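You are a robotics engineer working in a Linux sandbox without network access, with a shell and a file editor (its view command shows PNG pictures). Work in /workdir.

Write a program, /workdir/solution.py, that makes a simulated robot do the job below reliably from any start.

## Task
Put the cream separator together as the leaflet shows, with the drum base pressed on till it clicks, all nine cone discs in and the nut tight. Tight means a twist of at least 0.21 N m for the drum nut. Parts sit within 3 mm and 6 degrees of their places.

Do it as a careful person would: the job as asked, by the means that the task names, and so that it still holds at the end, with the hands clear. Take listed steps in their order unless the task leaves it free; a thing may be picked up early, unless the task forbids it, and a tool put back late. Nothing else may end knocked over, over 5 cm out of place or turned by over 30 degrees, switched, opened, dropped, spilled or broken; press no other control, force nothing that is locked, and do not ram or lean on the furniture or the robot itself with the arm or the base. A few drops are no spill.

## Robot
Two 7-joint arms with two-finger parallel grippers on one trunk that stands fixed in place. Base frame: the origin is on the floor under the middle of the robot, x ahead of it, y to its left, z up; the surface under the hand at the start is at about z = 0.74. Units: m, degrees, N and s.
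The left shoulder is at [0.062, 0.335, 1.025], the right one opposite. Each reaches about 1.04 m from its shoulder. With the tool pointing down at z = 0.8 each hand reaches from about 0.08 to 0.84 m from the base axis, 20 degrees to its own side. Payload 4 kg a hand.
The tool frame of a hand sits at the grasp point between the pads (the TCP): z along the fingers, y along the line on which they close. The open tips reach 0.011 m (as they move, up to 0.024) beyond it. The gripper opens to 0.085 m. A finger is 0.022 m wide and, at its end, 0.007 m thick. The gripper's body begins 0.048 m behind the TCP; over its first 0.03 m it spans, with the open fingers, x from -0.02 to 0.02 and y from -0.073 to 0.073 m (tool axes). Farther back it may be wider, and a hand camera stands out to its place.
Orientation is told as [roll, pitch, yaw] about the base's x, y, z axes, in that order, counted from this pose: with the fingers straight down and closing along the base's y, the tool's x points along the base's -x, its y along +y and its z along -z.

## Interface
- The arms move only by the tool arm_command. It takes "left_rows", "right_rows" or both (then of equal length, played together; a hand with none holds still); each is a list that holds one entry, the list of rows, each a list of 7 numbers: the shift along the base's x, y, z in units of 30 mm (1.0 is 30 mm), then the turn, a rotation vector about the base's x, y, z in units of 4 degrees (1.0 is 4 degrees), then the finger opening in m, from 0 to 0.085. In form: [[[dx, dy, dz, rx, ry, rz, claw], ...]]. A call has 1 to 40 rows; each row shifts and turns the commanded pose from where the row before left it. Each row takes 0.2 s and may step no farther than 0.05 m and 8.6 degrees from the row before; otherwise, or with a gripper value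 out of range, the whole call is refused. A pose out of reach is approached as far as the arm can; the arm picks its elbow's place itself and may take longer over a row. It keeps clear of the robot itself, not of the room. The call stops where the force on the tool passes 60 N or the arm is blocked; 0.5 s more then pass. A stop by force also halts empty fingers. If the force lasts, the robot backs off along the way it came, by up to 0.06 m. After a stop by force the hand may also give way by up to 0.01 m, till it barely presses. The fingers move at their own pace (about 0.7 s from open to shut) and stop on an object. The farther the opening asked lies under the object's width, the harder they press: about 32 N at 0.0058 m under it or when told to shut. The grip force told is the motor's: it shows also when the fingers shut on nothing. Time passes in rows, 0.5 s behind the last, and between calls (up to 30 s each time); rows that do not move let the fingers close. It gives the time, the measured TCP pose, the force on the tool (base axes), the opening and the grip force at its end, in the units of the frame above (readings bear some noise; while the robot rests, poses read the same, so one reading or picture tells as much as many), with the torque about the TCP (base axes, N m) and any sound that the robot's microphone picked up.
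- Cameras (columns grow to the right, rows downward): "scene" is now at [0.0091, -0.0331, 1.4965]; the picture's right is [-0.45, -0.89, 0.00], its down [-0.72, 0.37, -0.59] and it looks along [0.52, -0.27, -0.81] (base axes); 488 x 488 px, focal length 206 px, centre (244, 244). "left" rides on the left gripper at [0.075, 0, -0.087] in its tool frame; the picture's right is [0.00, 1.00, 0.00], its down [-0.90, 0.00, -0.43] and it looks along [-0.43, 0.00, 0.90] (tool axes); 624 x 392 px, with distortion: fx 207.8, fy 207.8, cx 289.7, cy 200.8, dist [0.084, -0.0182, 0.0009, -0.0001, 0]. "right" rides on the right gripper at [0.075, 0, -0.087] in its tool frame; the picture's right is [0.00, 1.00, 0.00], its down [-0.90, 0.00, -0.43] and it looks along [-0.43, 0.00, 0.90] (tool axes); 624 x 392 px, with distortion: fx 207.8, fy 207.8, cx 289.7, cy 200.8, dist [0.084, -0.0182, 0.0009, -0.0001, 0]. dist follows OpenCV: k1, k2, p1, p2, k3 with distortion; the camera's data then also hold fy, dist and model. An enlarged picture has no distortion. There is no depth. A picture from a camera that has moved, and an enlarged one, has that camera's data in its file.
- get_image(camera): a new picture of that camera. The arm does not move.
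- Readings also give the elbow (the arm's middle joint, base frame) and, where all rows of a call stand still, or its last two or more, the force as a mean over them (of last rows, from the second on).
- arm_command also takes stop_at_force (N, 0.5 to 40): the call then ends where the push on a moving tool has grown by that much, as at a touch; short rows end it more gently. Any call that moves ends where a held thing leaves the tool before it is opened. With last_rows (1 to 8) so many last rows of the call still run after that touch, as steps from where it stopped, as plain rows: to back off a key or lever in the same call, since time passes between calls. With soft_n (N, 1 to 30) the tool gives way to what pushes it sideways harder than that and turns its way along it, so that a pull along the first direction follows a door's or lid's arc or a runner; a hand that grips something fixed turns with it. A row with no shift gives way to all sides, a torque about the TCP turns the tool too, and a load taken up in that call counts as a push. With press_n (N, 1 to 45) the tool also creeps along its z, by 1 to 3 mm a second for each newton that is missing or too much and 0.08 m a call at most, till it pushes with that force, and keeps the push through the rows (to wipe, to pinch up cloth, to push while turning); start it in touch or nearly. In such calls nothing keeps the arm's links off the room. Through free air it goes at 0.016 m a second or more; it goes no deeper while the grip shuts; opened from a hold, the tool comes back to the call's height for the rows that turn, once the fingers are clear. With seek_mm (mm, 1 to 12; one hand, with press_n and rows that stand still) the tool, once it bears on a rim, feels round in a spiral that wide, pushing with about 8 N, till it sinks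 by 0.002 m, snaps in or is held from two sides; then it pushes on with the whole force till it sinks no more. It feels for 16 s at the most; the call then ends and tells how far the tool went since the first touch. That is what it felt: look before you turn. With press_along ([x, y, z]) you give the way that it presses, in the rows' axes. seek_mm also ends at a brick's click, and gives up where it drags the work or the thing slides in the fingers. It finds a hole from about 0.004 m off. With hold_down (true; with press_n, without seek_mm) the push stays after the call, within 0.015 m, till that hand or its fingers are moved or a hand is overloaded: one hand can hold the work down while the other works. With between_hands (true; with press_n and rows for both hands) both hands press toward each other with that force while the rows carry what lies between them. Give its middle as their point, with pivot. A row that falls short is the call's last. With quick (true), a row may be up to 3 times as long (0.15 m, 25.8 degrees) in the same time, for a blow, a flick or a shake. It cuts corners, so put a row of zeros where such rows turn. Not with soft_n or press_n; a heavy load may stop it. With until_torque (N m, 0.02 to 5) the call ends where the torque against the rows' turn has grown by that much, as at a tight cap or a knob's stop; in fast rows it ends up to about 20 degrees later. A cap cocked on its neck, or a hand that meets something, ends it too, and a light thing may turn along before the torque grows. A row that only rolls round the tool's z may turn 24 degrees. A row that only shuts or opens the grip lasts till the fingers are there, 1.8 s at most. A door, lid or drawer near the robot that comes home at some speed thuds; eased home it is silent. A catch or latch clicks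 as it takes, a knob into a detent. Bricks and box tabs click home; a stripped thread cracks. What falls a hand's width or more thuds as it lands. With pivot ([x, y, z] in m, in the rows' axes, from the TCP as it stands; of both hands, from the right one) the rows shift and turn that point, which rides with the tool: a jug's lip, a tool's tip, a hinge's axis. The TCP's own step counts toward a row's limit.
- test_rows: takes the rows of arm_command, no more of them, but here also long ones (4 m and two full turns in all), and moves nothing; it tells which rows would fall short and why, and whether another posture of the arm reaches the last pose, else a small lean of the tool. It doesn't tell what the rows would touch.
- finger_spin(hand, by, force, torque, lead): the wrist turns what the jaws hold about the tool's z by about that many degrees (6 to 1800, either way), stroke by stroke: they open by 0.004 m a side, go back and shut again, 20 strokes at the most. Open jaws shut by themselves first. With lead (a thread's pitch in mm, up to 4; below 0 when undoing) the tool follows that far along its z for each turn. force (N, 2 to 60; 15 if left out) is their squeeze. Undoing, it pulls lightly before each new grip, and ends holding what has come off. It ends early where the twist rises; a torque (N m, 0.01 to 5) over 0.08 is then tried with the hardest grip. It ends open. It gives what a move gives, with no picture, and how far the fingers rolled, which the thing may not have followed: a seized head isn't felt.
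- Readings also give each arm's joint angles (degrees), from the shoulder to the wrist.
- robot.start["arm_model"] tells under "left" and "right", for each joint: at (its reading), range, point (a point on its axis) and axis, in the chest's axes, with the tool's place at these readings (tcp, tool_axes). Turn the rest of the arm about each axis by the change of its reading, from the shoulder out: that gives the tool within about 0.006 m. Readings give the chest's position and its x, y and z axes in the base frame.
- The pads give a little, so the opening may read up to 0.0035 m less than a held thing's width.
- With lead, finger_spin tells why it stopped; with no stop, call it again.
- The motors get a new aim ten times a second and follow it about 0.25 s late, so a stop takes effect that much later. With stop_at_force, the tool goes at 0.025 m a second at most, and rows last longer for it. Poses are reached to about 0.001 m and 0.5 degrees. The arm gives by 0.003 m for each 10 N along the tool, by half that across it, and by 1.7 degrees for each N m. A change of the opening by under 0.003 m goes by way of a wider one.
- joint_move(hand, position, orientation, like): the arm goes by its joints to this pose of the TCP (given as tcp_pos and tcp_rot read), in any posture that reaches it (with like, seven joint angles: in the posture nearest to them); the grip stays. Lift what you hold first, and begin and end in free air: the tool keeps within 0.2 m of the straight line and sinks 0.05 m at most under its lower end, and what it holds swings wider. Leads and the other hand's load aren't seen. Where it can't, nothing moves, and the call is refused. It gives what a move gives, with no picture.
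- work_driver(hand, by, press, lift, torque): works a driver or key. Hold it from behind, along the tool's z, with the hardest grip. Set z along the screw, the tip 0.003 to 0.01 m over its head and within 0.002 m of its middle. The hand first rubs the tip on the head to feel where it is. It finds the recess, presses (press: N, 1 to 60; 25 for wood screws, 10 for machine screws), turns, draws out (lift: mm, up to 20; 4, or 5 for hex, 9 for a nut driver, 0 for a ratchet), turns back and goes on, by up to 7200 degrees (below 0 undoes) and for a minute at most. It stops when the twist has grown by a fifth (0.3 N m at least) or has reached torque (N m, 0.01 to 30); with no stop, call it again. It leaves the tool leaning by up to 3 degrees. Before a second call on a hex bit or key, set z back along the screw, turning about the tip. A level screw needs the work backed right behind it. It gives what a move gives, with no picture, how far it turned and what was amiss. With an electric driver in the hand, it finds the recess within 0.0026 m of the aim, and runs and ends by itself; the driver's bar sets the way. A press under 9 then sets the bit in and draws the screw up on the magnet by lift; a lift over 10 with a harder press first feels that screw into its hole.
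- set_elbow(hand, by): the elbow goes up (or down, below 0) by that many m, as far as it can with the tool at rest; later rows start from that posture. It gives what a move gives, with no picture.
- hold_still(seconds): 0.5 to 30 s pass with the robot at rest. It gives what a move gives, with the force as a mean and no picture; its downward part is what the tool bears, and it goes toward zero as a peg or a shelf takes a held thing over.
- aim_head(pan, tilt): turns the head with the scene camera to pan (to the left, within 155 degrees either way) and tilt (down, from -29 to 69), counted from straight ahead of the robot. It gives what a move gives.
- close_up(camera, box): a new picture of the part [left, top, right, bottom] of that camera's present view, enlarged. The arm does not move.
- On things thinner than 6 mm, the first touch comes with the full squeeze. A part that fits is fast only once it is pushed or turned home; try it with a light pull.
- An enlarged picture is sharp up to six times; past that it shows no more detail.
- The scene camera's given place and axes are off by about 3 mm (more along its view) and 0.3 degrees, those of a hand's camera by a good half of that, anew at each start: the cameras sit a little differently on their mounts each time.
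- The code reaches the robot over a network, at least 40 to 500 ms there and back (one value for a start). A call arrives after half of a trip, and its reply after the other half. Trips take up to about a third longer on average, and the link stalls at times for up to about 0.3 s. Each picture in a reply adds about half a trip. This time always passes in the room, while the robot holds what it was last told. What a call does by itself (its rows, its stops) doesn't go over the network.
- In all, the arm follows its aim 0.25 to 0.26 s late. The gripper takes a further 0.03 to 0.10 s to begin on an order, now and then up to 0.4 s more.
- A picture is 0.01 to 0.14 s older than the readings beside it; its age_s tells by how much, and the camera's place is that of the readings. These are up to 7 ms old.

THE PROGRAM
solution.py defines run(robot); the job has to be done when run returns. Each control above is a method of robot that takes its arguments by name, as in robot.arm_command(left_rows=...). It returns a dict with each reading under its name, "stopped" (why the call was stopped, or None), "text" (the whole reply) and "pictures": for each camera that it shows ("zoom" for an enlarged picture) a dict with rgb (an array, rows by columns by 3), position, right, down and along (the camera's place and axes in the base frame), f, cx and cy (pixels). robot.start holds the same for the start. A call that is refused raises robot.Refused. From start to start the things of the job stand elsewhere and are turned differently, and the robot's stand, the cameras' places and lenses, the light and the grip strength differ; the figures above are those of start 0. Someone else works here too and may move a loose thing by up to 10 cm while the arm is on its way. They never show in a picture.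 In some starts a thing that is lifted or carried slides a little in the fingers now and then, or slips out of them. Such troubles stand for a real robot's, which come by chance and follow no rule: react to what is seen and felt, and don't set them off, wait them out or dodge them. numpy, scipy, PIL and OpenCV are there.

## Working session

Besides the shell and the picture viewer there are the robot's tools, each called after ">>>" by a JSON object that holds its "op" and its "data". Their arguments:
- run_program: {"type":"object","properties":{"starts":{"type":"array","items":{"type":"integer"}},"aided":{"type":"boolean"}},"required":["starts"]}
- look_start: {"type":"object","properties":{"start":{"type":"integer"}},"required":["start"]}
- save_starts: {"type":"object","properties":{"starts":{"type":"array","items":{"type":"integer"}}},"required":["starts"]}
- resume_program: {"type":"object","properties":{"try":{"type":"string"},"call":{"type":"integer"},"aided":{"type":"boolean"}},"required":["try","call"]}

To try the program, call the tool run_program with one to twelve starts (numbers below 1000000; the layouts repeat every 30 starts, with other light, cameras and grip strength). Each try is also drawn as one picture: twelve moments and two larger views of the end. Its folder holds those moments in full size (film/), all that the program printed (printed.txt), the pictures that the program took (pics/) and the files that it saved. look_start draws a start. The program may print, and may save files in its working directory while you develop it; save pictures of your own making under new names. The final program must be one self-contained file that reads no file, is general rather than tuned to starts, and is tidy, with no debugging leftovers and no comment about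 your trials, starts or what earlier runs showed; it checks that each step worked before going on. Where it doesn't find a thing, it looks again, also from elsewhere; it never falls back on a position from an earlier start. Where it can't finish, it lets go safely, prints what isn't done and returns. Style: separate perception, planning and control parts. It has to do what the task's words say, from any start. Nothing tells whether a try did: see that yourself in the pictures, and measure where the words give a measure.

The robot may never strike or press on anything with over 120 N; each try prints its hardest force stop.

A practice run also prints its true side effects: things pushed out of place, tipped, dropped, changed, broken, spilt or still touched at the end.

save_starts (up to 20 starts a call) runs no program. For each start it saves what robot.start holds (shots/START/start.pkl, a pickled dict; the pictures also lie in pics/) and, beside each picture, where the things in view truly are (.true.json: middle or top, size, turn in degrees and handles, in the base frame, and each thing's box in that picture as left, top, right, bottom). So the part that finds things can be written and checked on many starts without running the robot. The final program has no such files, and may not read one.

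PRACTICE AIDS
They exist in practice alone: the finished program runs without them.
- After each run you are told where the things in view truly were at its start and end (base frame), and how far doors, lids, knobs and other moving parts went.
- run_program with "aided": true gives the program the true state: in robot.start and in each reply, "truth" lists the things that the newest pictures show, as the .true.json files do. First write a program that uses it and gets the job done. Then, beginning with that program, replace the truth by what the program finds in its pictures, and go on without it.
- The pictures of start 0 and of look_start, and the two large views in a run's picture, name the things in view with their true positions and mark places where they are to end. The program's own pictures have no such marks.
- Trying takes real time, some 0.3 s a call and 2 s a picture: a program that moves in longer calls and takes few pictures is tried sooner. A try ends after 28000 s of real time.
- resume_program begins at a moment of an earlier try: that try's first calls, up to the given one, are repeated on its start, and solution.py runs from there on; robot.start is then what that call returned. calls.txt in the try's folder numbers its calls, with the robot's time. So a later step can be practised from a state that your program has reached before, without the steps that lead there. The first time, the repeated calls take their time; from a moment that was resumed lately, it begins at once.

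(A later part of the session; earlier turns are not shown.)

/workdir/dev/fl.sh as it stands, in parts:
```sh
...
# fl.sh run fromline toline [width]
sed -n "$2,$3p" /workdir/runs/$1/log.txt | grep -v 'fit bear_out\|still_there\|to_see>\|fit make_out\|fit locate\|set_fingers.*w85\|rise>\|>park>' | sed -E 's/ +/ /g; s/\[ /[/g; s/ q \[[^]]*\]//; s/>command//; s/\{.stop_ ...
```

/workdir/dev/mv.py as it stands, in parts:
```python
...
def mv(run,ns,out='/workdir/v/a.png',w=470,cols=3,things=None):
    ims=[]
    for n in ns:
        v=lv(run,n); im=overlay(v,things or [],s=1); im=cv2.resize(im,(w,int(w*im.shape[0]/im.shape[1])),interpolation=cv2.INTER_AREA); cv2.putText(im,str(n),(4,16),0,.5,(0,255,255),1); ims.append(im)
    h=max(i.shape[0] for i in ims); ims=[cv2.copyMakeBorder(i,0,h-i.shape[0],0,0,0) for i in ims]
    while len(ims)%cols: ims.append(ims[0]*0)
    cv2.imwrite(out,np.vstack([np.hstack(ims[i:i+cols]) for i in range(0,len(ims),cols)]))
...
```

```bash
cd /workdir/dev; cat dbg.py | head -60; cat mv.py; cd /workdir/runs/027_start131; sed -n 1380,2102p log.txt | grep -v 'raise_elbow\|find_label\|still_there\|go_round' | sed 's/ q \[[^]]*\]//; s/>command//; s/ F \[[^]]*\]//' | awk '/make_out/{ if ($(NF-1) < "m0.60") next} {print}' | cut -c1-150 | head -70
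```

```text
from tools import *
exec(open('/workdir/dev/hooks.py').read().split('def _where')[0].replace("_LOG = open('log.txt', 'w'); ",""))
def lv(run,n,cam=None):
    pic,c=pickle.load(open(f'/workdir/runs/{run}/view{n:04d}.pkl','rb')); return View(pic,cam or _dec(c))
def lc(run,n): return _dec(pickle.load(open(f'/workdir/runs/{run}/view{n:04d}.pkl','rb'))[1])
def lf(run): return pickle.load(open(f'/workdir/runs/{run}/fits.pkl','rb'))
def show(run,sel,out,crop=420,cols=4):
    ims=[]
    for f in lf(run):
        if f['views'][0] in sel and len(f['views'])==1:
            v=lv(run,f['views'][0]); v.camera=_dec(f['cams'][0]); v.hiders=_dec(f['hiders'][0]); g=_dec(f['guess']); g.pose=_dec(f['pose'])
            im=overlay(v,[g],crop=crop,others=_dec(f['others'])); cv2.putText(im,f"{f['views'][0]} {g.shape.name}",(4,16),0,.5,(0,255,255),1); ims.append(im)
    while len(ims)%cols: ims.append(ims[0]*0)
    cv2.imwrite(out,np.vstack([np.hstack(ims[i:i+cols]) for i in range(0,len(ims),cols)]))
dec=_dec
def ls(run,k=-1):
    f=sorted(glob.glob(f'/workdir/runs/{run}/state*.pkl'))[k] if isinstance(k,int) else f'/workdir/runs/{run}/state{k}.pkl'
    n,tag,st=pickle.load(open(f,'rb')); st=dec(st)
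    for a in st['arms'].values(): a['reach'].__dict__.setdefault('shunned',[])
    return st
from dbg import *
def mv(run,ns,out='/workdir/v/a.png',w=470,cols=3,things=None):
    ims=[]
    for n in ns:
        v=lv(run,n); im=overlay(v,things or [],s=1); im=cv2.resize(im,(w,int(w*im.shape[0]/im.shape[1])),interpolation=cv2.INTER_AREA); cv2.putText(im,str(n),(4,16),0,.5,(0,255,255),1); ims.append(im)
    h=max(i.shape[0] for i in ims); ims=[cv2.copyMakeBorder(i,0,h-i.shape[0],0,0,0) for i in ims]
    while len(ims)%cols: ims.append(ims[0]*0)
    cv2.imwrite(out,np.vstack([np.hstack(ims[i:i+cols]) for i in range(0,len(ims),cols)]))
if __name__=='__main__':
    run=sys.argv[1]; a,b=map(int,sys.argv[2:4]); ns=[int(f[-8:-4]) for f in sorted(glob.glob(f'/workdir/runs/{run}/view*.pkl'))]
    mv(run,[n for n in ns if a<=n<=b])
== checkpoint 535 cream spout
538 2198s on_stack>set_fingers  r [ 402.3 -260.2  917.7] [  0   0 150] w85.3  
   fit locate_on_stack [539] cream spout (568.5,-285.7,864.9 t4.7 h-135.1) step [-0.9 -1.1 -3.9 -4.7  0.6  1.1] m0.37 s0.10
   fit locate_on_stack [539, 541] cream spout (572.4,-287.1,860.6 t0.8 h-141.5) step [ 3.  -2.5 -8.2 -0.8  0.3 -5.4] m0.50 s1.00
   fit locate_on_stack [539, 541, 543] cream spout (567.7,-282.7,870.6 t0.4 h-132.9) step [-1.7  1.9  1.8  0.3 -0.3  3.3] m0.30 s1.00
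   fit locate_on_stack [539, 541, 543, 545] cream spout (567.8,-283.0,870.6 t0.4 h-133.4) step [-1.7  1.5  1.8 -0.3 -0.2  2.8] m0.28 s1.00
   fit locate_on_stack [539, 541, 543, 545] cream spout (569.4,-284.8,843.0 t0.3 h-131.4) step [ -0.1  -0.2 -25.8  -0.3  -0.2   4.7] m0.88 s1.00
   fit locate_on_stack [539, 541, 543, 545] cream spout (566.2,-281.9,872.5 t2.0 h-135.5) step [-3.2  2.6 -6.2  1.8  0.7  0.7] m0.30 s1.00
   fit locate_on_stack [539, 541, 543, 545] cream spout (566.3,-281.7,872.4 t1.1 h-128.5) step [ -3.1   2.9 -21.4   0.1   1.1   7.6] m0.28 s1.00
   fit locate_on_stack [539, 541, 543, 545] cream spout (566.1,-281.5,871.8 t2.7 h-134.2) step [-3.3  3.1 -4.  -1.9 -2.   1.9] m0.30 s1.00
   fit locate_on_stack [539, 541, 543, 545] cream spout (569.4,-284.8,843.0 t0.3 h-121.1) step [ 0.  -0.  -0.   0.  -0.  -1.6] m0.89 s1.00
   fit make_out [539, 541, 543, 545, 547, 549, 551] cream spout (568.7,-284.4,859.2 t175.8 h179.5) step [-0.2  0.2  3.2 -0.9 -4.1 -0.6] m0.62 s0.53
   fit make_out [539, 541, 543, 545, 547, 549, 551] cream spout (568.7,-284.4,859.2 t175.7 h-117.7) step [-0.  -0.1  0.   0.5 -0.1 -0.2] m0.63 s0.57
   fit make_out [539, 541, 543, 545, 547, 549, 551] cream spout (568.7,-284.8,859.2 t175.5 h-125.6) step [ -2.1   5.9  -6.5 -10.8   4.8   2.6] m0.62 s
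   fit make_out [539, 541, 543, 545, 547, 549, 551] cream spout (568.7,-284.6,859.2 t175.7 h-118.6) step [-0.   0.2 -0.  -0.9 -0.   1. ] m0.63 s0.58
   fit make_out [539, 541, 543, 545, 547, 549, 551] cream spout (569.4,-284.7,843.0 t0.3 h122.0) step [ 4.4  9.  -1.4 13.6  5.6 19. ] m0.88 s1.00
   fit make_out [539, 541, 543, 545, 547, 549, 551] cream spout (569.4,-284.7,843.0 t0.3 h-117.7) step [-0.   0.   0.   0.1  0.   0.3] m0.87 s1.00
   fit make_out [539, 541, 543, 545, 547, 549, 551] cream spout (569.4,-284.7,843.0 t0.3 h-153.1) step [-14.2  -1.5  -4.9  -6.8  13.3   1.1] m0.83 s0.
   fit make_out [539, 541, 543, 545, 547, 549, 551] cream spout (569.4,-284.7,843.0 t0.3 h-121.0) step [-0.  -0.   0.  -0.  -0.  -0.9] m0.87 s1.00
   fit make_out [559, 561, 563] cream spout (569.0,-284.8,859.4 t174.5 h-178.5) step [-1.1 -1.2  6.4  0.8 -5.4  1.5] m0.65 s0.57
   fit make_out [559, 561, 563] cream spout (569.0,-284.7,859.4 t174.5 h49.7) step [ 0.   0.   0.  -0.  -0.   0.1] m0.63 s0.60
   fit make_out [559, 561, 563] cream spout (569.0,-284.7,859.4 t174.5 h52.7) step [ 4.8 -3.2  4.4 -4.9  1.8  7.4] m0.63 s0.60
   fit make_out [576, 578] cream spout (502.9,-466.6,810.1 t128.6 h-89.0) step [-1.6  2.3 -2.9 -6.4 -3.1  1.8] m0.63 s0.92
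   fit measure [580] cream spout (509.1,-468.9,813.9 t128.0 h-88.5) step [ 6.2 -2.4  2.7 -0.9 -0.6  0.5] m0.54 s0.81
582 2445s tch>shove>touch>feel  r [ 516.1 -574.5  843.6] [   0    0 -163] w0.1 {'stop_at_force': 4.0} 
583 2448s tch>shove>touch>feel  r [ 516.6 -572.3  828.2] [   0    0 -163] w0.1 {'stop_at_force': 2.5} 
!! Setback: the fingers did not feel the cream spout.
584 2449s et_clear>set_fingers  r [ 516.6 -572.4  828.5] [   0    0 -163] w3.8  
585 2451s get_clear>rise>glide  r [ 516.6 -572.4  829.6] [   0    0 -163] w3.8  
== checkpoint 585 cream spout
!! Setback: the cream spout is not to be seen.
== checkpoint 620 cream spout
623 2664s on_stack>set_fingers  r [ 402.5 -255.7  916.1] [  0   0 150] w85.1  
   fit locate_on_stack [624] cream spout (569.7,-285.8,868.6 t5.9 h-136.7) step [ 0.2 -1.2 -0.2  2.3 -5.4 -0.9] m0.50 s0.07
   fit locate_on_stack [624, 626] cream spout (572.2,-287.3,860.5 t0.5 h-142.4) step [ 2.7 -2.7 -8.3 -0.3  0.4 -6.5] m0.54 s1.00
   fit locate_on_stack [624, 626, 628] cream spout (569.7,-284.8,868.0 t0.7 h-135.9) step [ 0.3 -0.2 -0.8  0.2 -0.6 -0. ] m0.28 s1.00
   fit locate_on_stack [624, 626, 628, 631] cream spout (569.6,-286.2,867.2 t1.4 h-138.7) step [ 0.2 -1.6 -1.6 -1.4 -0.3 -2.8] m0.30 s1.00
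   fit locate_on_stack [624, 626, 628, 631] cream spout (569.4,-284.7,842.9 t0.3 h-133.5) step [ -0.   -0.1 -25.9  -0.3  -0.    2.4] m0.88 s1.00
   fit locate_on_stack [624, 626, 628, 631] cream spout (566.1,-280.6,871.2 t6.6 h-129.9) step [-3.3  4.  -7.6 -6.4 -1.5  6.1] m0.30 s1.00
   fit locate_on_stack [624, 626, 628, 631] cream spout (564.8,-282.9,878.3 t12.2 h-130.0) step [ -4.6   1.7 -15.5  -6.4  10.4   5.5] m0.23 s1.00
   fit locate_on_stack [624, 626, 628, 631] cream spout (566.1,-280.6,871.2 t6.3 h-129.7) step [-3.3  4.  -4.6 -6.2 -1.5  6.3] m0.30 s1.00
   fit locate_on_stack [624, 626, 628, 631] cream spout (569.4,-284.7,842.9 t0.3 h-117.9) step [ 0.   0.  -0.  -0.  -0.   0.6] m0.88 s1.00
   fit make_out [624, 626, 628, 631, 633, 635, 637] cream spout (568.8,-284.8,859.1 t175.9 h-125.9) step [ -2.    5.8  -6.7 -10.8   5.1   2.3] m0.62 s
   fit make_out [624, 626, 628, 631, 633, 635, 637] cream spout (568.8,-284.7,859.1 t176.0 h-116.5) step [-0.   0.1  0.  -0.5 -0.   0.4] m0.62 s0.61
   fit make_out [624, 626, 628, 631, 633, 635, 637] cream spout (569.0,-284.3,858.8 t175.8 h-114.4) step [-2.9  1.5  2.1  0.1 -1.9  5.8] m0.63 s0.61
   fit make_out [645, 647, 649] cream spout (570.3,-283.9,848.7 t174.3 h-17.7) step [ 0.2 -0.   0.   0.3  0.4 -0.2] m0.65 s0.31
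   fit make_out [645, 647, 649] cream spout (569.4,-284.6,842.7 t0.2 h6.9) step [-6.5 -5.5  8.2 -0.1 -0.1  6.9] m0.89 s0.99
   fit make_out [645, 647, 649] cream spout (569.4,-284.6,842.7 t0.2 h48.4) step [-0.  -0.   0.   0.  -0.  -0.6] m0.89 s1.00
   fit make_out [645, 647, 649] cream spout (569.3,-285.1,858.8 t174.7 h49.3) step [ 4.9 -3.5  4.4 -3.9  2.3  7.1] m0.63 s0.60
!! Setback: the cream spout is not to be seen.
== checkpoint 664 cream spout
667 2915s on_stack>set_fingers  r [ 402.8 -258.6  915.2] [  0   0 150] w85.1  
   fit locate_on_stack [668] cream spout (567.3,-284.4,863.7 t2.6 h-134.5) step [-2.1  0.2 -5.1 -0.9  2.5  2. ] m0.32 s0.08
   fit locate_on_stack [668, 670] cream spout (572.2,-286.9,860.5 t0.4 h-141.6) step [ 2.8 -2.3 -8.3 -0.3  0.2 -5. ] m0.54 s1.00
   fit locate_on_stack [668, 670, 672] cream spout (569.9,-285.8,867.2 t1.7 h-137.0) step [ 0.5 -1.2 -1.6 -1.1 -1.3 -0.5] m0.30 s1.00
   fit locate_on_stack [668, 670, 672, 674] cream spout (569.3,-285.2,868.6 t0.3 h-136.9) step [-0.1 -0.7 -0.1  0.3 -0.1 -0.4] m0.27 s1.00
   fit locate_on_stack [668, 670, 672, 674] cream spout (569.4,-284.6,843.0 t0.3 h-131.4) step [ -0.   -0.  -25.8  -0.2  -0.1   5.1] m0.87 s1.00
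   fit locate_on_stack [668, 670, 672, 674] cream spout (566.7,-281.0,872.2 t2.2 h-135.6) step [-2.7  3.6 -6.5 -1.5  1.6  0.9] m0.29 s1.00
   fit locate_on_stack [668, 670, 672, 674] cream spout (568.4,-285.8,882.3 t10.1 h-128.1) step [ -1.   -1.2 -11.5 -10.1  -0.1   8.9] m0.21 s1.00
   fit locate_on_stack [668, 670, 672, 674] cream spout (565.2,-282.2,872.0 t2.6 h-132.7) step [-4.2  2.4 -3.7  1.2 -2.3  3.8] m0.31 s1.00
   fit locate_on_stack [668, 670, 672, 674] cream spout (569.4,-284.6,843.0 t0.2 h-119.0) step [ 0.   0.  -0.   0.  -0.   0.4] m0.87 s1.00
   fit make_out [668, 670, 672, 674, 676, 678, 680] cream spout (568.8,-284.7,859.3 t175.9 h-122.4) step [ -2.    2.4  -6.4 -11.4   4.7   5.7] m0.65 s
   fit make_out [668, 670, 672, 674, 676, 678, 680] cream spout (568.8,-284.6,859.3 t176.0 h-118.6) step [ 0.   0.2 -0.  -0.8  0.   0.7] m0.62 s0.58
   fit make_out [688, 690, 692] cream spout (569.5,-284.5,842.7 t0.2 h48.9) step [-1.2  0.5 -2.3  4.1 -3.4 -0.1] m0.90 s1.00
   fit make_out [688, 690, 692] cream spout (568.9,-283.6,850.8 t174.8 h-29.1) step [-0.6  5.2  2.5 -6.7 -8.2 -2.9] m0.66 s0.32
   fit make_out [688, 690, 692] cream spout (569.3,-283.7,850.7 t175.3 h40.8) step [ 0.4 -0.2 -0.   0.1 -0.4  0.6] m0.61 s0.30
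   fit make_out [688, 690, 692] cream spout (569.2,-284.6,859.1 t174.1 h47.9) step [ 3.2 -2.1  2.5  7.4  8.   2.1] m0.61 s0.61
   fit make_out [705, 707] cream spout (531.8,-464.5,788.7 t50.2 h-94.0) step [-1.  -3.  -0.6  1.5 -1.1  2.1] m0.63 s1.00
   fit measure [710] cream spout (532.0,-464.8,787.1 t51.7 h-93.4) step [ 0.2 -0.3 -1.6  4.  -1.4  0.5] m0.93 s0.99
711 3167s tch>take>grasp>glide  r [ 479.8 -512.7  847.5] [ 32 -21 -37] w16.9  
```

```bash
cd /workdir/dev; python3 -c "
from mv import *
mv('027_start131',[330,332,334,336,338,340,342,345,710])"
```

```text
(no output)
```

View /workdir/v/a.png

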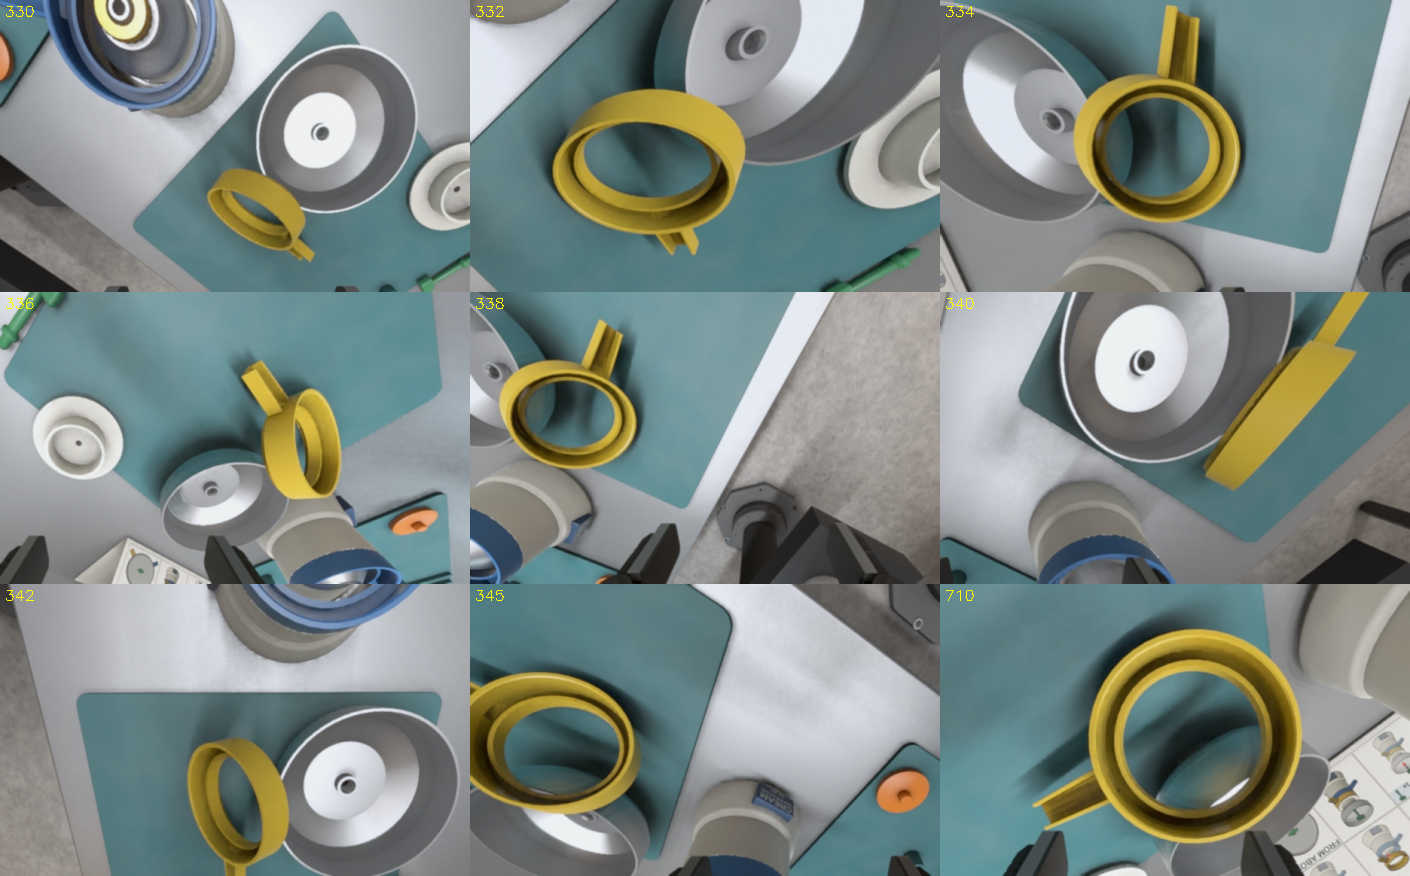

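```bash
cd /workdir/dev; cat src/30_perception.py; sed -n 95,255p src/10_geometry.py; cat t22.py; cat t17.py
```

```text
# ======================================================================================================
# Perception
# ======================================================================================================

# Lowest and highest hue, and least saturation. Glare turns brass pale and greenish, or white.
COLOURS = {'red': (-20, 14, 0.25), 'orange': (8, 50, 0.25), 'brass': (25, 95, 0.1), 'yellow': (32, 70, 0.2),
           'green': (100, 165, 0.22), 'teal': (172, 203, 0.22), 'blue': (203, 245, 0.2)}


class Camera:
    """What is learnt about a camera: the colour that it gives to grey and the error of its mount."""

    def __init__(self, wide_picture):
        pixels = cv2.blur(np.asarray(wide_picture['rgb'], np.float32), (3, 3))[::3, ::3].reshape(-1, 3)
        pixels = pixels[(pixels.min(1) > 50) & (pixels.max(1) < 245)]
        tints = np.log(pixels / pixels[:, 1:2])
        grey = np.median(tints, 0)
        for width in (0.1, 0.06, 0.04, 0.03, 0.03):
            off = np.linalg.norm(tints - grey, axis=1)
            grey = tints[off <= max(width, off.min())].mean(0)
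        self.grey = np.exp(grey - grey.mean()).astype(np.float32)
        self.mount_error = np.zeros(6)


def told_pose(picture):
    axes = np.stack([picture['right'], picture['down'], picture['along']], 1)
    return Pose(1000 * np.asarray(picture['position']), Rotation.from_matrix(axes).as_matrix())


def sample(picture, pixels):
    return cv2.remap(picture, (pixels - 0.5).astype(np.float32), None, cv2.INTER_LINEAR,
                     borderMode=cv2.BORDER_REPLICATE)


class View:
    """An enlarged picture, the pose of its camera (x right, y down, z ahead) and what hides things in it."""

    def __init__(self, picture, camera):
        self.told = told_pose(picture)
        self.correct(camera.mount_error)
        self.focal, self.centre = picture['f'], np.array([picture['cx'], picture['cy']])
        rgb = np.asarray(picture['rgb'], np.float32) / camera.grey
        self.rgb = cv2.GaussianBlur(np.minimum(rgb, 255 / camera.grey.max()), (0, 0), 0.7)
        self.size = np.array(self.rgb.shape[1::-1])
        self.grain = 0.4 + np.median(np.linalg.norm(np.diff(self.rgb, axis=1), axis=-1))
        self.hiders = []

    def correct(self, mount_error):
        self.camera = self.told @ Pose().stepped(mount_error)

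    def project(self, points):
        local = self.camera.inverse @ points
        return self.centre + self.focal * local[..., :2] / np.maximum(local[..., 2:], 1.0)

    def project_sums(self, places, offsets):
        """The pixels of all the offsets from all the places."""
        x, y, z = (np.add.outer(one, other, dtype=np.float32)
                   for one, other in zip((self.camera.inverse @ places).T, (offsets @ self.camera.R).T))
        scale = np.float32(self.focal) / np.maximum(z, 1)
        return np.dstack([x * scale, y * scale]) + self.centre.astype(np.float32)

    def onto_level(self, pixels, height):
        """Where the rays through the pixels meet the level at this height."""
        rays = np.insert((pixels - self.centre) / self.focal, 2, 1.0, axis=-1) @ self.camera.R.T
        return self.camera.p + rays * (height - self.camera.p[2]) / np.minimum(rays[..., 2:], -0.2)

    def shows(self, pixels, border=3):
        return ((pixels > border) & (pixels < self.size - border)).all(-1)

    def sample(self, pixels):
        return sample(self.rgb, pixels)

    def sees(self, points, things):
        """Which of the points lie in the picture with none of the things in front of them."""
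        return self.unhidden(points, [*things, *self.hiders], self.shows(self.project(points)))

    def unhidden(self, points, things, among=True):
        seen = np.broadcast_to(among, len(points)).copy()
        rays = unit(self.camera.p - points)
        for thing in things:
            ahead = ((thing.middle - points) * rays).sum(1)
            miss = np.linalg.norm(points + rays * ahead[:, None] - thing.middle, axis=1)
            crossing = np.flatnonzero(seen & (miss < thing.radius) & (ahead > -thing.radius))
            strides = np.arange(0, 2 * thing.radius, max(1.2, thing.radius / 70))
            depths = np.maximum(ahead[crossing, None] - thing.radius, 1.2) + strides
            inside = thing.distance(points[crossing, None] + rays[crossing, None] * depths[..., None]) < -0.3
            seen[crossing] = ~inside.any(1)
        return seen


def has_colour(rgb, colour):
    """How far each pixel has the colour, from 0 to 1."""
    hue, saturation, value = np.moveaxis(cv2.cvtColor(rgb / np.float32(255), cv2.COLOR_RGB2HSV), -1, 0)
    if colour == 'plain':
        return saturation < 0.25
    if colour == 'dark':
        return (saturation < 0.28) & (value < 0.42)
    low, high, least = COLOURS[colour]
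    glare = (colour == 'brass') & (value > 0.8) & (saturation <= least)
    return ((hue - low) % 360 < high - low) * (saturation > least) * (value > 0.08) + 0.65 * glare


def colour_share(view, points, colour):
    """For each row of points, the share of those in the picture that have the colour."""
    pixels = view.project(points)
    shown = view.shows(pixels)
    return (has_colour(view.sample(pixels), colour) * shown).sum(-1) / np.maximum(shown.sum(-1), 3)


def own_colour(views, thing, others=()):
    """The share of the thing's visible faces that have its colour."""
    points = thing.pose @ thing.shape.face_points
    coloured = np.concatenate([has_colour(view.sample(view.project(points)[None]), thing.shape.colour)[0]
                               [view.sees(points, others)] for view in views])
    return coloured.sum() / max(len(coloured), 3)


@dataclass
class Slack:
    """How far off a guessed pose may be."""
    across: float
    height: float
    tilt: float
    heading: float = 4.0

    @property
    def spread(self):
        return np.array([self.across, self.across, self.height, self.tilt, self.tilt, self.heading])


@dataclass
class Fit:
    pose: Pose
    match: float = 0.0  # share of the visible contour that lies on edges of the picture
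    seen: float = 0.0  # share of the contour that is visible
    pivot: np.ndarray = None
    weight: np.ndarray = None  # information matrix of a step about the pivot

    @property
    def good(self):
        return self.match > 0.5 and self.seen > 0.15


def edges_across(view, pixels, tangents, reach, count=10):
    """Offsets and strengths (0 to 1) of the picture's edges that run along the tangents, within reach."""
    normals = tangents[:, ::-1] * (1, -1)
    offsets = np.arange(-reach - 2, reach + 2.1, 0.5)
    scan = pixels[:, None] + normals[:, None] * offsets[:, None]
    before, middle, after = (view.sample(scan + tangents[:, None] * shift) for shift in (-1.5, 0, 1.5))
    slope = np.linalg.norm(np.gradient(before + middle + after, 0.5, axis=1), axis=-1) / 3
    skew = np.linalg.norm(after - before, axis=-1) / 3
    left, here, right = slope[:, :-2], slope[:, 1:-1], slope[:, 2:]
    clear = np.maximum(slope - 1.5 * skew - 0.5 * view.grain, 0)
    dominant = slope / (ndimage.maximum_filter1d(slope, 13, axis=1) + 1e-6)
    strength = (clear / (clear + view.grain) * dominant)[:, 1:-1] * ((here >= left) & (here > right))
    place = offsets[1:-1] + 0.25 * (left - right) / np.minimum(left - 2 * here + right, -1e-6)
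    best = np.argsort(-strength, axis=1)[:, :count]
    return np.take_along_axis(place, best, 1), np.take_along_axis(strength, best, 1)


def match_edges(jacobian, offsets, strengths, spread, prior, starts, blurs):
    """Anneals each start toward the step that lays the contour on edges; returns the likeliest step."""
    evidence = 40.0 / len(jacobian)
    products = (jacobian[:, :, None] * jacobian[:, None]).reshape(len(jacobian), -1)
    steps = starts
    for blur in blurs:
        shifts = steps @ jacobian.T
        pull = strengths * np.exp(-0.5 * np.minimum(((offsets - shifts[..., None]) / blur) ** 2, 60))
        total = pull.sum(-1) + 0.15
        weight = (evidence / blur ** 2 * (1 - 0.15 / total) @ products).reshape(-1, 6, 6)
        goal = evidence / blur ** 2 * ((pull * offsets).sum(-1) / total) @ jacobian + prior / spread ** 2
        steps = np.linalg.solve(weight + np.diag(spread ** -2.0), goal[..., None])[..., 0]
    best = np.argmax(evidence * np.log(total).sum(1) - 0.5 * (((steps - prior) / spread) ** 2).sum(1))
    return steps[best], weight[best], np.mean(total[best] > 0.3)


def fit(views, guess, slack, others=(), pivot=None, tries=60):
    """The pose near the guessed thing's at which its contour lies best on the edges of the pictures."""
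    random = np.random.default_rng(0)
    pose, spread = guess.pose, slack.spread
    pivot = guess.middle if pivot is None else pivot
    moved = np.zeros(6)
    for share, count in ((1.0, tries), (0.25, tries // 4 + 1), (0.0, 1)):
        scans, seen = [], 0.0
        for view in views:
            points, directions = guess.shape.contour(pose.inverse @ view.camera.p)
            points, directions = pose @ points, directions @ pose.R.T
            visible = view.sees(points, [Thing(guess.shape, pose), *others])
            seen = max(seen, visible.mean())
            if visible.sum() < 12:
                continue
            points, pixels = points[visible], view.project(points[visible])
            tangents = unit(view.project(points + 0.01 * directions[visible]) - pixels)
            motions = [*np.broadcast_to(np.eye(3)[:, None], (3, *points.shape)),
                       *np.radians(np.cross(np.eye(3)[:, None], points - pivot - moved[:3]))]
            jacobian = np.stack([((view.project(points + 0.01 * motion) - pixels) / 0.01
                                  * tangents[:, ::-1] * (1, -1)).sum(1) for motion in motions], 1)
            sway = share * np.sqrt(((jacobian * spread) ** 2).sum(1).mean())
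            scans.append((jacobian, *edges_across(view, pixels, tangents, min(2.5 * sway + 3, 90)), sway))
        if not scans:
            return Fit(guess.pose)
        jacobian, offsets, strengths = (np.concatenate([scan[i] for scan in scans]) for i in range(3))
        starts = random.normal(size=(count, 6)) * spread * share
        starts[0] = 0
        blurs = np.geomspace(max(0.35 * scans[0][3], 1.0), 0.7, 14 if share else 6)
        step, weight, match = match_edges(jacobian, offsets, strengths, spread, -moved, starts, blurs)
        pose = pose.stepped(step, pivot + moved[:3])
        moved += step
    return Fit(pose, match, seen, pivot + moved[:3], weight)


        """The pose after the smallest turn that brings its z along the axis."""
        return self.stepped(np.r_[0, 0, 0, unit(np.cross(self.axis, axis)) * angle_between(self.axis, axis)], pivot)

    def raised(self, height):
        """The pose moved along its own z."""
        return self.shifted(height * self.axis)

    def spun(self, angles):
        """The pose turned about its own z; a batch for several angles."""
        return self @ yawed(angles)

    def upright(self):
        return Pose(self.p, turned(yaw=self.heading))


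def batch(poses):
    return Pose([pose.p for pose in poses], [pose.R for pose in poses])


def yawed(angles, place=(0, 0, 0)):
    turns = Rotation.from_rotvec(np.multiply.outer(angles, UP), degrees=True).as_matrix()
    return Pose(np.broadcast_to(place, turns.shape[:-1]), turns)


def round_points(radius, height, count):
    angle = np.arange(count) * 2 * np.pi / count
    return np.stack([radius * np.cos(angle), radius * np.sin(angle), np.full(count, float(height))], 1)


def line_points(start, end, gap):
    start, end = np.array(start, float), np.array(end, float)
    return np.linspace(start, end, int(np.ceil(np.linalg.norm(end - start) / gap)) + 1)


@dataclass(eq=False)
class Shape:
    """A solid made of an outline (r, z) turned about z and of blocks (low corner, high corner).

    What a camera sees of it: circles (r, z), others from below, the flanks of turned walls ((r, z), (r, z))
    and straight edges (start, end); its colour shows on the circles (r, z) of its faces.
    Blocks and edges may be rounded.
    """
    name: str
    colour: str = 'plain'
    outline: tuple = ()
    blocks: tuple = ()
    circles: tuple = ()
    below: tuple = ()
    walls: tuple = ()
    edges: tuple = ()
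    faces: tuple = ()
    rounding: float = 0.0

    GRID = 0.25
    BORDER = 30.0

    @cached_property
    def _section(self):
        """Signed distance to the outline, as a table over z and r."""
        corners = np.array(self.outline, float)
        low = np.array([-corners[:, 0].max() - self.BORDER, corners[:, 1].min() - self.BORDER])
        columns, rows = np.ceil((corners.max(0) + self.BORDER - low) / self.GRID).astype(int)
        solid = np.zeros((rows, columns), np.uint8)
        for side in (1, -1):
            cv2.fillPoly(solid, [np.round((corners * (side, 1) - low) / self.GRID).astype(np.int32)], 1)
        table = ndimage.distance_transform_edt(1 - solid) - ndimage.distance_transform_edt(solid) * solid + solid
        return table.astype(np.float32) * self.GRID, low

    def distance(self, points):
        """Signed distance of points, given in the shape's frame, from its surface."""
        nearest = np.full(points.shape[:-1], np.inf)
        if self.outline:
            table, low = self._section
            column = (np.hypot(points[..., 0], points[..., 1]) - low[0]) / self.GRID + 0.5
            row = (points[..., 2] - low[1]) / self.GRID + 0.5
            i, j = np.clip(row, 0, table.shape[0] - 1), np.minimum(column, table.shape[1] - 1)
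            nearest = table[i.astype(int), j.astype(int)] + np.hypot(row - i, column - j) * self.GRID
        for low, high in self.blocks:
            beyond = np.maximum(low - points, points - high) + self.rounding
            nearest = np.minimum(nearest, np.linalg.norm(np.maximum(beyond, 0), axis=-1)
                                 + np.minimum(beyond.max(-1), 0) - self.rounding)
        return nearest

    @lru_cache(maxsize=None)
    def skin(self, gap=8.0):
        """Points all over the surface."""
        points = []
        for start, end in zip(self.outline, self.outline[1:] + self.outline[:1]):
            points += [round_points(r, z, int(2 * np.pi * r / gap) + 1) for r, z in line_points(start, end, gap)[1:]]
        for low, high in self.blocks:
            grid = np.array(list(product(*[line_points(a, b, gap) for a, b in zip(low, high)])))
            points.append(grid[(np.isclose(grid, low) | np.isclose(grid, high)).any(1)])
        return np.concatenate(points)

    @cached_property
    def ball(self):
        """Middle and radius of a ball that holds the shape."""
        corners = np.concatenate([round_points(r, z, 16) for r, z in self.outline]
                                 + [list(product(*zip(low, high))) for low, high in self.blocks])
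        middle = (corners.min(0) + corners.max(0)) / 2
        return middle, np.linalg.norm(corners - middle, axis=1).max()

    @cached_property
    def face_points(self):
        return np.concatenate([round_points(radius, height, 16) for radius, height in self.faces])

    def contour(self, eye):
        """Points, and the directions there, of the lines that may show from the eye."""
        gap = np.clip(self.ball[1] / 18, 1.2, 8.0)
        points, directions = [], []
        elevation = unit(eye - self.ball[0])[2] if self.below else 1.0
        for radius, height in dict.fromkeys(self.circles * int(elevation > -0.25) + self.below * int(elevation < 0.25)):
            ring = round_points(radius, height, int(np.clip(2 * np.pi * radius / gap, 20, 96)))
            points.append(ring)
            directions.append(np.cross(UP, ring) / radius)
        lines = [np.add((start, end), side * unit(np.cross(eye - start, eye - end)))
                 for (start, end), side in product(self.edges, {self.rounding, -self.rounding})]
        lines = [line for line in lines if not self.rounding or self.distance(line).max() > -0.01]
        for (r0, z0), (r1, z1) in self.walls:
            cosine = (r0 + (r1 - r0) / (z1 - z0) * (eye[2] - z0)) / np.hypot(eye[0], eye[1])
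            for side in (1, -1) if abs(cosine) < 0.97 else ():
                around = turned(yaw=bearing(eye) + side * np.degrees(np.arccos(cosine)))
                lines.append((around @ (r0, 0, z0), around @ (r1, 0, z1)))
        for start, end in lines:
            along = line_points(start, end, gap * 0.6)
            points.append((along[1:] + along[:-1]) / 2)
            directions.append(unit(np.diff(along, axis=0)))
        return np.concatenate(points), np.concatenate(directions)


@dataclass(eq=False)
class Thing:
    shape: Shape
    pose: Pose
    attempts: int = 0  # how often it has been gone for

    @property
    def middle(self):
        return self.pose @ self.shape.ball[0]

    @property
    def radius(self):
        return self.shape.ball[1]

    def skin(self, gap=8.0):
        return self.pose @ self.shape.skin(gap)

    def distance(self, points):
        return self.shape.distance(self.pose.inverse @ points)


def clearance(points, things, enough=30.0):
    """The least distance between the points and the things, up to `enough`."""
    least = enough
    for thing in things:
        near = points[np.linalg.norm(points - thing.middle, axis=-1) < thing.radius + least]
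        if len(near):
            least = min(least, thing.distance(near).min())
    return least


from mv import *
import sep
# offline survey: compare with the truth
for run in sorted(glob.glob('/workdir/runs/0*')):
    R=run.split('/')[-1]; s=int(R.split('start')[1])
    if R not in sys.argv[1:] and sys.argv[1:]: continue
    if R[:3] in ('008','009','012','014','016','018') or R[:3]<'011' or R=='017_start6': continue
    try: st=ls(R,0)
    except Exception: continue
    ns=[int(f[-8:-4]) for f in sorted(glob.glob(f'/workdir/runs/{R}/view*.pkl'))][:4]
    V=[lv(R,n) for n in ns]; w=object.__new__(Worker); w.bench=b=Bench(); b.fixtures=[t for t in st['bench'].fixtures if t.shape is LEAFLET]; b.mats=find_mats(V); t=time.time(); w.take_stock(V)
    F=lf(R); bad=[]
    for sh in dict.fromkeys(ORDER):
        M=[dec(f['pose']) for f in F if dec(f['guess']).shape is sh and f['where'].endswith(('measure>fit','measure')) and f['match']>.85]
        G=b.waiting(sh)
        if len(G)!=ORDER.count(sh): bad.append((sh.name,len(G)))
        elif M and sh is not DISC:
            d=np.linalg.norm(G[0].pose.p-M[0].p)
            if d>8 or (sh in SPOUTS and abs(wrapped(G[0].pose.heading-M[0].heading))>6): bad.append((sh.name,round(d),ps(G[0].pose),ps(M[0])))
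    print(R,f'{time.time()-t:.0f}s',len(b.mats),bad,flush=True)
from mv import *
C=[]
for R,s in (('022_start12','0204'),('021_start11','0101')):
    st=ls(R,s); p=Thing(DISC,Pose(*pickle.load(open(f'/workdir/v/w_{R}_{s}.pkl','rb')))); st['bench'].loose.append(p); C.append((R,st,p))
for pose in [dec(f['pose']) for f in lf('022_start13') if f['views'][0] in (122,136,156) and len(f['views'])==1 and 'measure' in f['where']]:
    st=ls('022_start13','0160'); p=st['bench'].waiting(CHAMBER)[0]; p.pose=pose; C.append(('13',st,p))
for R,st,p in C:
    b=st['bench']; goal=seat_for(p.shape,b); A=st['arms']; print(R,ps(p.pose))
    for g,k in (('left','right'),('right','left')):
        t=time.time(); r=plan_rescue(A[g]['reach'],A[k]['reach'],p,goal,b,A[g]['aim']); t=time.time()-t
        G=ranked(A[g]['reach'],p,rescue_grips(p),b.without(p),A[g]['aim']); F=[(round(c,1),x.width,round((p.pose@x.hand).tilt)) for c,x in G if free_way_in(p,x,b)>1.5]
        print('  ',g,'rescue',r and (round(r[0],1),ps(p.pose@r[1].hand),r[1].width),f'{t:.0f}s',len(G),len(F),[tuple(map(float,f)) for f in F[:4]],flush=True)
```

```bash
cd /workdir/dev; cat t15.py; echo ----; cat t16.py; echo ----; cat t23.py | head -30; echo ---; cat t25.py | head -30; cat ed.py; for r in 025_start62 025_start64 025_start67 025_start73 025_start18; do echo $r; grep -n '^!!' /workdir/runs/$r/log.txt | cut -c1-80 | uniq -f2 -c | head -30; done
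```

```text
from mv import *
import sep,re
def old_guesses(views, shape, places, others):
    places = places[np.any([view.shows(view.project(places)) for view in views], 0)]
    poses = Pose(-(ATTITUDES @ shape.ball[0]) * (1, 1, 0) - (ATTITUDES[:, 2] @ shape.skin().T).min(1)[:, None] * UP, ATTITUDES)
    scores, guesses = sum(edge_scores(view, shape, poses, places,[]) for view in views), []
    for _ in range(12):
        near = np.linalg.norm(places - places[scores.max(0).argmax()], axis=1) < 20
        best = [poses[index].shifted(places[near][scores[index, near].argmax()]) for index in np.argsort(-scores[:, near].max(1))[:5]]
        guesses += [guess for guess in best if not cuts_into(Thing(shape, guess), others, 5)]
        scores[:, near] = -1
    return guesses[:20]
for R in ('019_start6','019_start7','021_start10','021_start11','022_start13'):
    F=lf(R); ns=[int(f[-8:-4]) for f in sorted(glob.glob(f'/workdir/runs/{R}/view*.pkl'))]; ss=[int(f[-8:-4]) for f in sorted(glob.glob(f'/workdir/runs/{R}/state*.pkl'))]
    seen={}
    for f in F:
        if 'look_for' in f['where'] and len(f['views'])==2:
            k=tuple(f['views'])
            if k not in seen or f['match']>seen[k]['match']: seen[k]=f
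    for k,f in seen.items():
        shape=dec(f['guess']).shape; T=Thing(shape,dec(f['pose']))
        if f['match']<0.6 or shape is PLUG: continue
        n=max(x for x in ns if x<k[0]); st=ls(R,'%04d'%max(x for x in ss if x<n)); b=st['bench']; v=lv(R,n)
        spots=b.spots(T.middle+(40,30,0),170.,3.); spots=spots[v.sees(spots+10*UP,b.hiders[len(b.stack):])]
        for t in b.loose+b.stack[:1]:
            if np.linalg.norm(t.middle-T.middle)>10: spots=spots[np.linalg.norm((spots-t.middle)[:,:2],axis=1)>.5*t.radius]
        def rank(K): return [i for i,g in enumerate(K) if np.linalg.norm(g@shape.ball[0]-T.middle)<12 and (angle_between(g.axis,T.pose.axis)<22 or shape in REVERSIBLE)][:3]
        t=time.time(); a=rank(tumbled_guesses([v],shape,spots,b.hiders)); t=time.time()-t
        V=[lv(R,x) for x in k]; oth=b.hiders+[x for x in b.loose if np.linalg.norm(x.middle-T.middle)>10]; sp=b.spots(T.middle,20.,2.)
        print(R,n,shape.name,ps(T.pose),'wide new',a,f'{t:.1f}s old',rank(old_guesses([v],shape,spots,b.hiders)),'close new',rank(tumbled_guesses(V,shape,sp,oth)),'old',rank(old_guesses(V,shape,sp,oth)),flush=True)
----
from mv import *
exec(open('t13.py').read().split('out=[]')[0])
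for R,s,a,bb,tr in cases:
    st=ls(R,s); b=st['bench']; V=[lv(R,n) for n in a+bb]; t=time.time(); S=b.spots_among(b.stack[0].pose.p,63.,3.5)
    p=make_out(V,DISC,S,b.stack); print(R,s,len(S),S[:,2].min(),S[:,2].max(),f'{time.time()-t:.0f}s',p and ps(p.pose),flush=True)
print(len(b.spots_among(b.waiting(BOWL)[0].middle,100.,4.5)),len(b.spots_among(b.waiting(DISC)[3].middle,100.,4.5)),len(b.spots_among(np.array([900.,600,740]),100.,4.5)))
----
from mv import *
exec(open('t13.py').read().split('out=[]')[0])
R,s,a,bb,tr=cases[0]
st=ls(R,s); b=st['bench']; V=[lv(R,n) for n in a+bb]; S=b.spots_among(b.stack[0].pose.p,63.,3.5)
T=Pose(*pickle.load(open('/workdir/v/wedge12.pkl','rb')))
for g in tumbled_guesses(V,DISC,S,b.stack):
    d,an=np.linalg.norm(g.p-T.p),angle_between(g.axis,T.axis)
    print(ps(g),round(d),round(an),end=' ')
    if d<14 and an<30:
        for sl,tries in ((Slack(4,6,6,8),60),(Slack(4,4,8,8),200)):
            f=fit(V,Thing(DISC,g),sl,b.stack,tries=tries); print('->',ps(f.pose),round(f.match,2),end='')
    print()
---
from dbg import *
import sep,time
run=sys.argv[1]
for f in sorted(glob.glob(f'/workdir/runs/{run}/state*.pkl')):
    n,tag,x=pickle.load(open(f,'rb'))
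    if tag=='plug': st=dec(x); break
b=st['bench']; part=b.waiting(PLUG)[0]; goal=seat_for(PLUG,b); print(ps(part.pose),ps(goal.poses[0]),goal.staging)
bench=b.without(part)
for side in ('right','left'):
    reach=Reach(st['arms'][side]['reach'].shoulder)
    # which grips can be set at all
    lying=Pose((500,-500,757),at_rest(part))
    for g in plug_grips(lying):
        s=plan_setting(reach,goal,Thing(PLUG,g.hand.inverse),g.width+8,bench,Pose())
        hs=goal.poses@g.hand
        print(side,g.width,f'slant {g.hand.tilt:.0f} cost {g.cost:.1f}',s and np.round(s,1),np.round(reach.strain(hs),1),np.round(reach.strain(hs.shifted(goal.staging*UP)),1),[lowest_release(h,(g.width,43),bench) for h in hs])
def sub(p,*pairs):
    p='/workdir/dev/'+p; s=open(p).read()
    for a,b in pairs:
        assert s.count(a)>=1,a
        s=s.replace(a,b)
    open(p,'w').write(s)
def cut(p,start,end,new):
    p='/workdir/dev/'+p; s=open(p).read(); a=s.index(start); b=s.index(end,a) if end else len(s)
    open(p,'w').write(s[:a]+new+s[b:])
025_start62
      1 71:!! Setback: the fingers missed the drum base.
      1 77:!! Setback: the drum base is not where it was.
      1 139:!! DROP drum base row 16 of 24 (327.4,-251.8,871.0 t0.0 h-80.4)
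      1 141:!! Setback: the drum base left the fingers.
      2 377:!! Setback: the drum base is not to be seen.
      2 755:!! Setback: the right arm did not get there: out of reach.
025_start64
      1 72:!! DROP drum base row 4 of 20 (477.2,-111.5,768.0 t0.0 h-0.3)
      1 74:!! Setback: the drum base left the fingers.
      1 218:!! DROP cone disc row 5 of 26 (668.8,-1.1,814.8 t0.1 h-0.2)
      1 220:!! Setback: the cone disc left the fingers.
      1 336:!! DROP cone disc row 3 of 29 (669.3,87.0,798.8 t0.2 h-0.1)
      1 338:!! Setback: the cone disc left the fingers.
      1 410:!! DROP cone disc row 29 of 32 (552.8,-232.3,934.6 t0.0 h-0.7)
      1 412:!! Setback: the cone disc left the fingers.
      1 500:!! DROP drum nut row 21 of 23 (559.5,-231.1,919.6 t0.0 h-0.7)
      1 502:!! Setback: the drum nut left the fingers.
      1 568:!! Setback: the drum nut is not where it was.
      1 669:!! DROP milk spout row 20 of 29 (486.2,-344.4,919.6 t0.0 h130.0)
      1 671:!! Setback: the milk spout left the fingers.
      1 851:!! Setback: the bowl left the fingers.
      1 912:!! DROP plug row 28 of 41 (492.6,-249.5,1023.5 t44.8 h1.5)
      1 914:!! Setback: the plug left the fingers.
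      2 1039:!! Setback: the plug is not to be seen.
      2 1261:!! Setback: the right arm did not get there: out of reach.
      2 1296:!! Setback: the plug is not to be seen.
025_start67
      1 91:!! DROP sealing ring row 29 of 33 (491.2,-188.5,919.0 t0.0 h-0.7)
      1 93:!! Setback: the sealing ring left the fingers.
      2 378:!! Setback: the sealing ring is not to be seen.
      2 872:!! Setback: the right arm did not get there: out of reach.
      2 1014:!! Setback: the sealing ring is not to be seen.
      1 1458:!! DROP cone disc row 5 of 28 (620.1,86.5,815.1 t0.2 h-0.1)
      1 1460:!! Setback: the cone disc left the fingers.
      7 1670:!! Setback: the drum hood does not sit right.
      7 2002:!! Setback: no grip would take the drum nut.
      1 2350:!! DROP milk spout row 20 of 21 (503.8,-224.3,919.0 t0.0 h129.1)
      1 2352:!! Setback: the milk spout left the fingers.
      1 2464:!! DROP float chamber row 19 of 34 (579.6,-354.1,835.0 t0.0 h-0.6)
      1 2466:!! Setback: the float chamber left the fingers.
      1 2521:!! Setback: the float chamber is not to be seen.
      3 2628:!! Setback: the right arm did not get there: out of reach.
      1 2663:!! Setback: the float chamber is not to be seen.
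      1 2829:!! DROP float row 21 of 26 (564.0,-233.1,953.0 t0.0 h-0.6)
      1 2831:!! Setback: the float left the fingers.
      1 2995:!! DROP bowl row 13 of 24 (560.1,-363.2,953.0 t0.0 h-0.6)
      1 2997:!! Setback: the bowl left the fingers.
025_start73
      1 88:!! DROP sealing ring row 13 of 33 (398.9,209.5,847.4 t0.1 h2.2)
      1 90:!! Setback: the sealing ring left the fingers.
      1 174:!! DROP cone disc row 12 of 25 (465.7,51.4,867.2 t0.0 h6.1)
      1 176:!! Setback: the cone disc left the fingers.
      1 272:!! DROP cone disc row 9 of 26 (562.2,47.8,815.3 t0.0 h5.4)
      2 274:!! Setback: the cone disc left the fingers.
      1 410:!! DROP cone disc row 1 of 28 (448.3,237.5,772.2 t0.3 h-0.1)
      1 412:!! Setback: the cone disc left the fingers.
      1 505:!! DROP cone disc row 27 of 28 (489.5,-81.5,918.9 t0.0 h6.1)
      2 507:!! Setback: the cone disc left the fingers.
      1 591:!! DROP cone disc row 26 of 31 (483.6,-25.5,918.9 t0.0 h-8.9)
      1 593:!! Setback: the cone disc left the fingers.
      2 776:!! Setback: the cone disc is not to be seen.
      2 1126:!! Setback: the right arm did not get there: out of reach.
      3 1251:!! Setback: the cone disc is not to be seen.
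      1 1688:!! DROP top disc row 1 of 24 (620.7,60.1,771.1 t0.1 h-0.0)
      1 1690:!! Setback: the top disc left the fingers.
      2 1761:!! Setback: the drum hood does not go in.
      1 1891:!! DROP cream spout row 9 of 35 (445.0,-514.7,839.3 t0.2 h-153.5)
      1 1893:!! Setback: the cream spout left the fingers.
      2 1927:!! Setback: list.remove(x): x not in list.
      2 2040:!! Setback: the right arm did not get there: out of reach.
      2 2115:!! Setback: list.remove(x): x not in list.
025_start18
      4 558:!! Setback: the left arm did not get there: out of reach.
      1 1058:!! Setback: the plug does not sit right.
      2 1062:!! Setback: the plug is out of reach.
```

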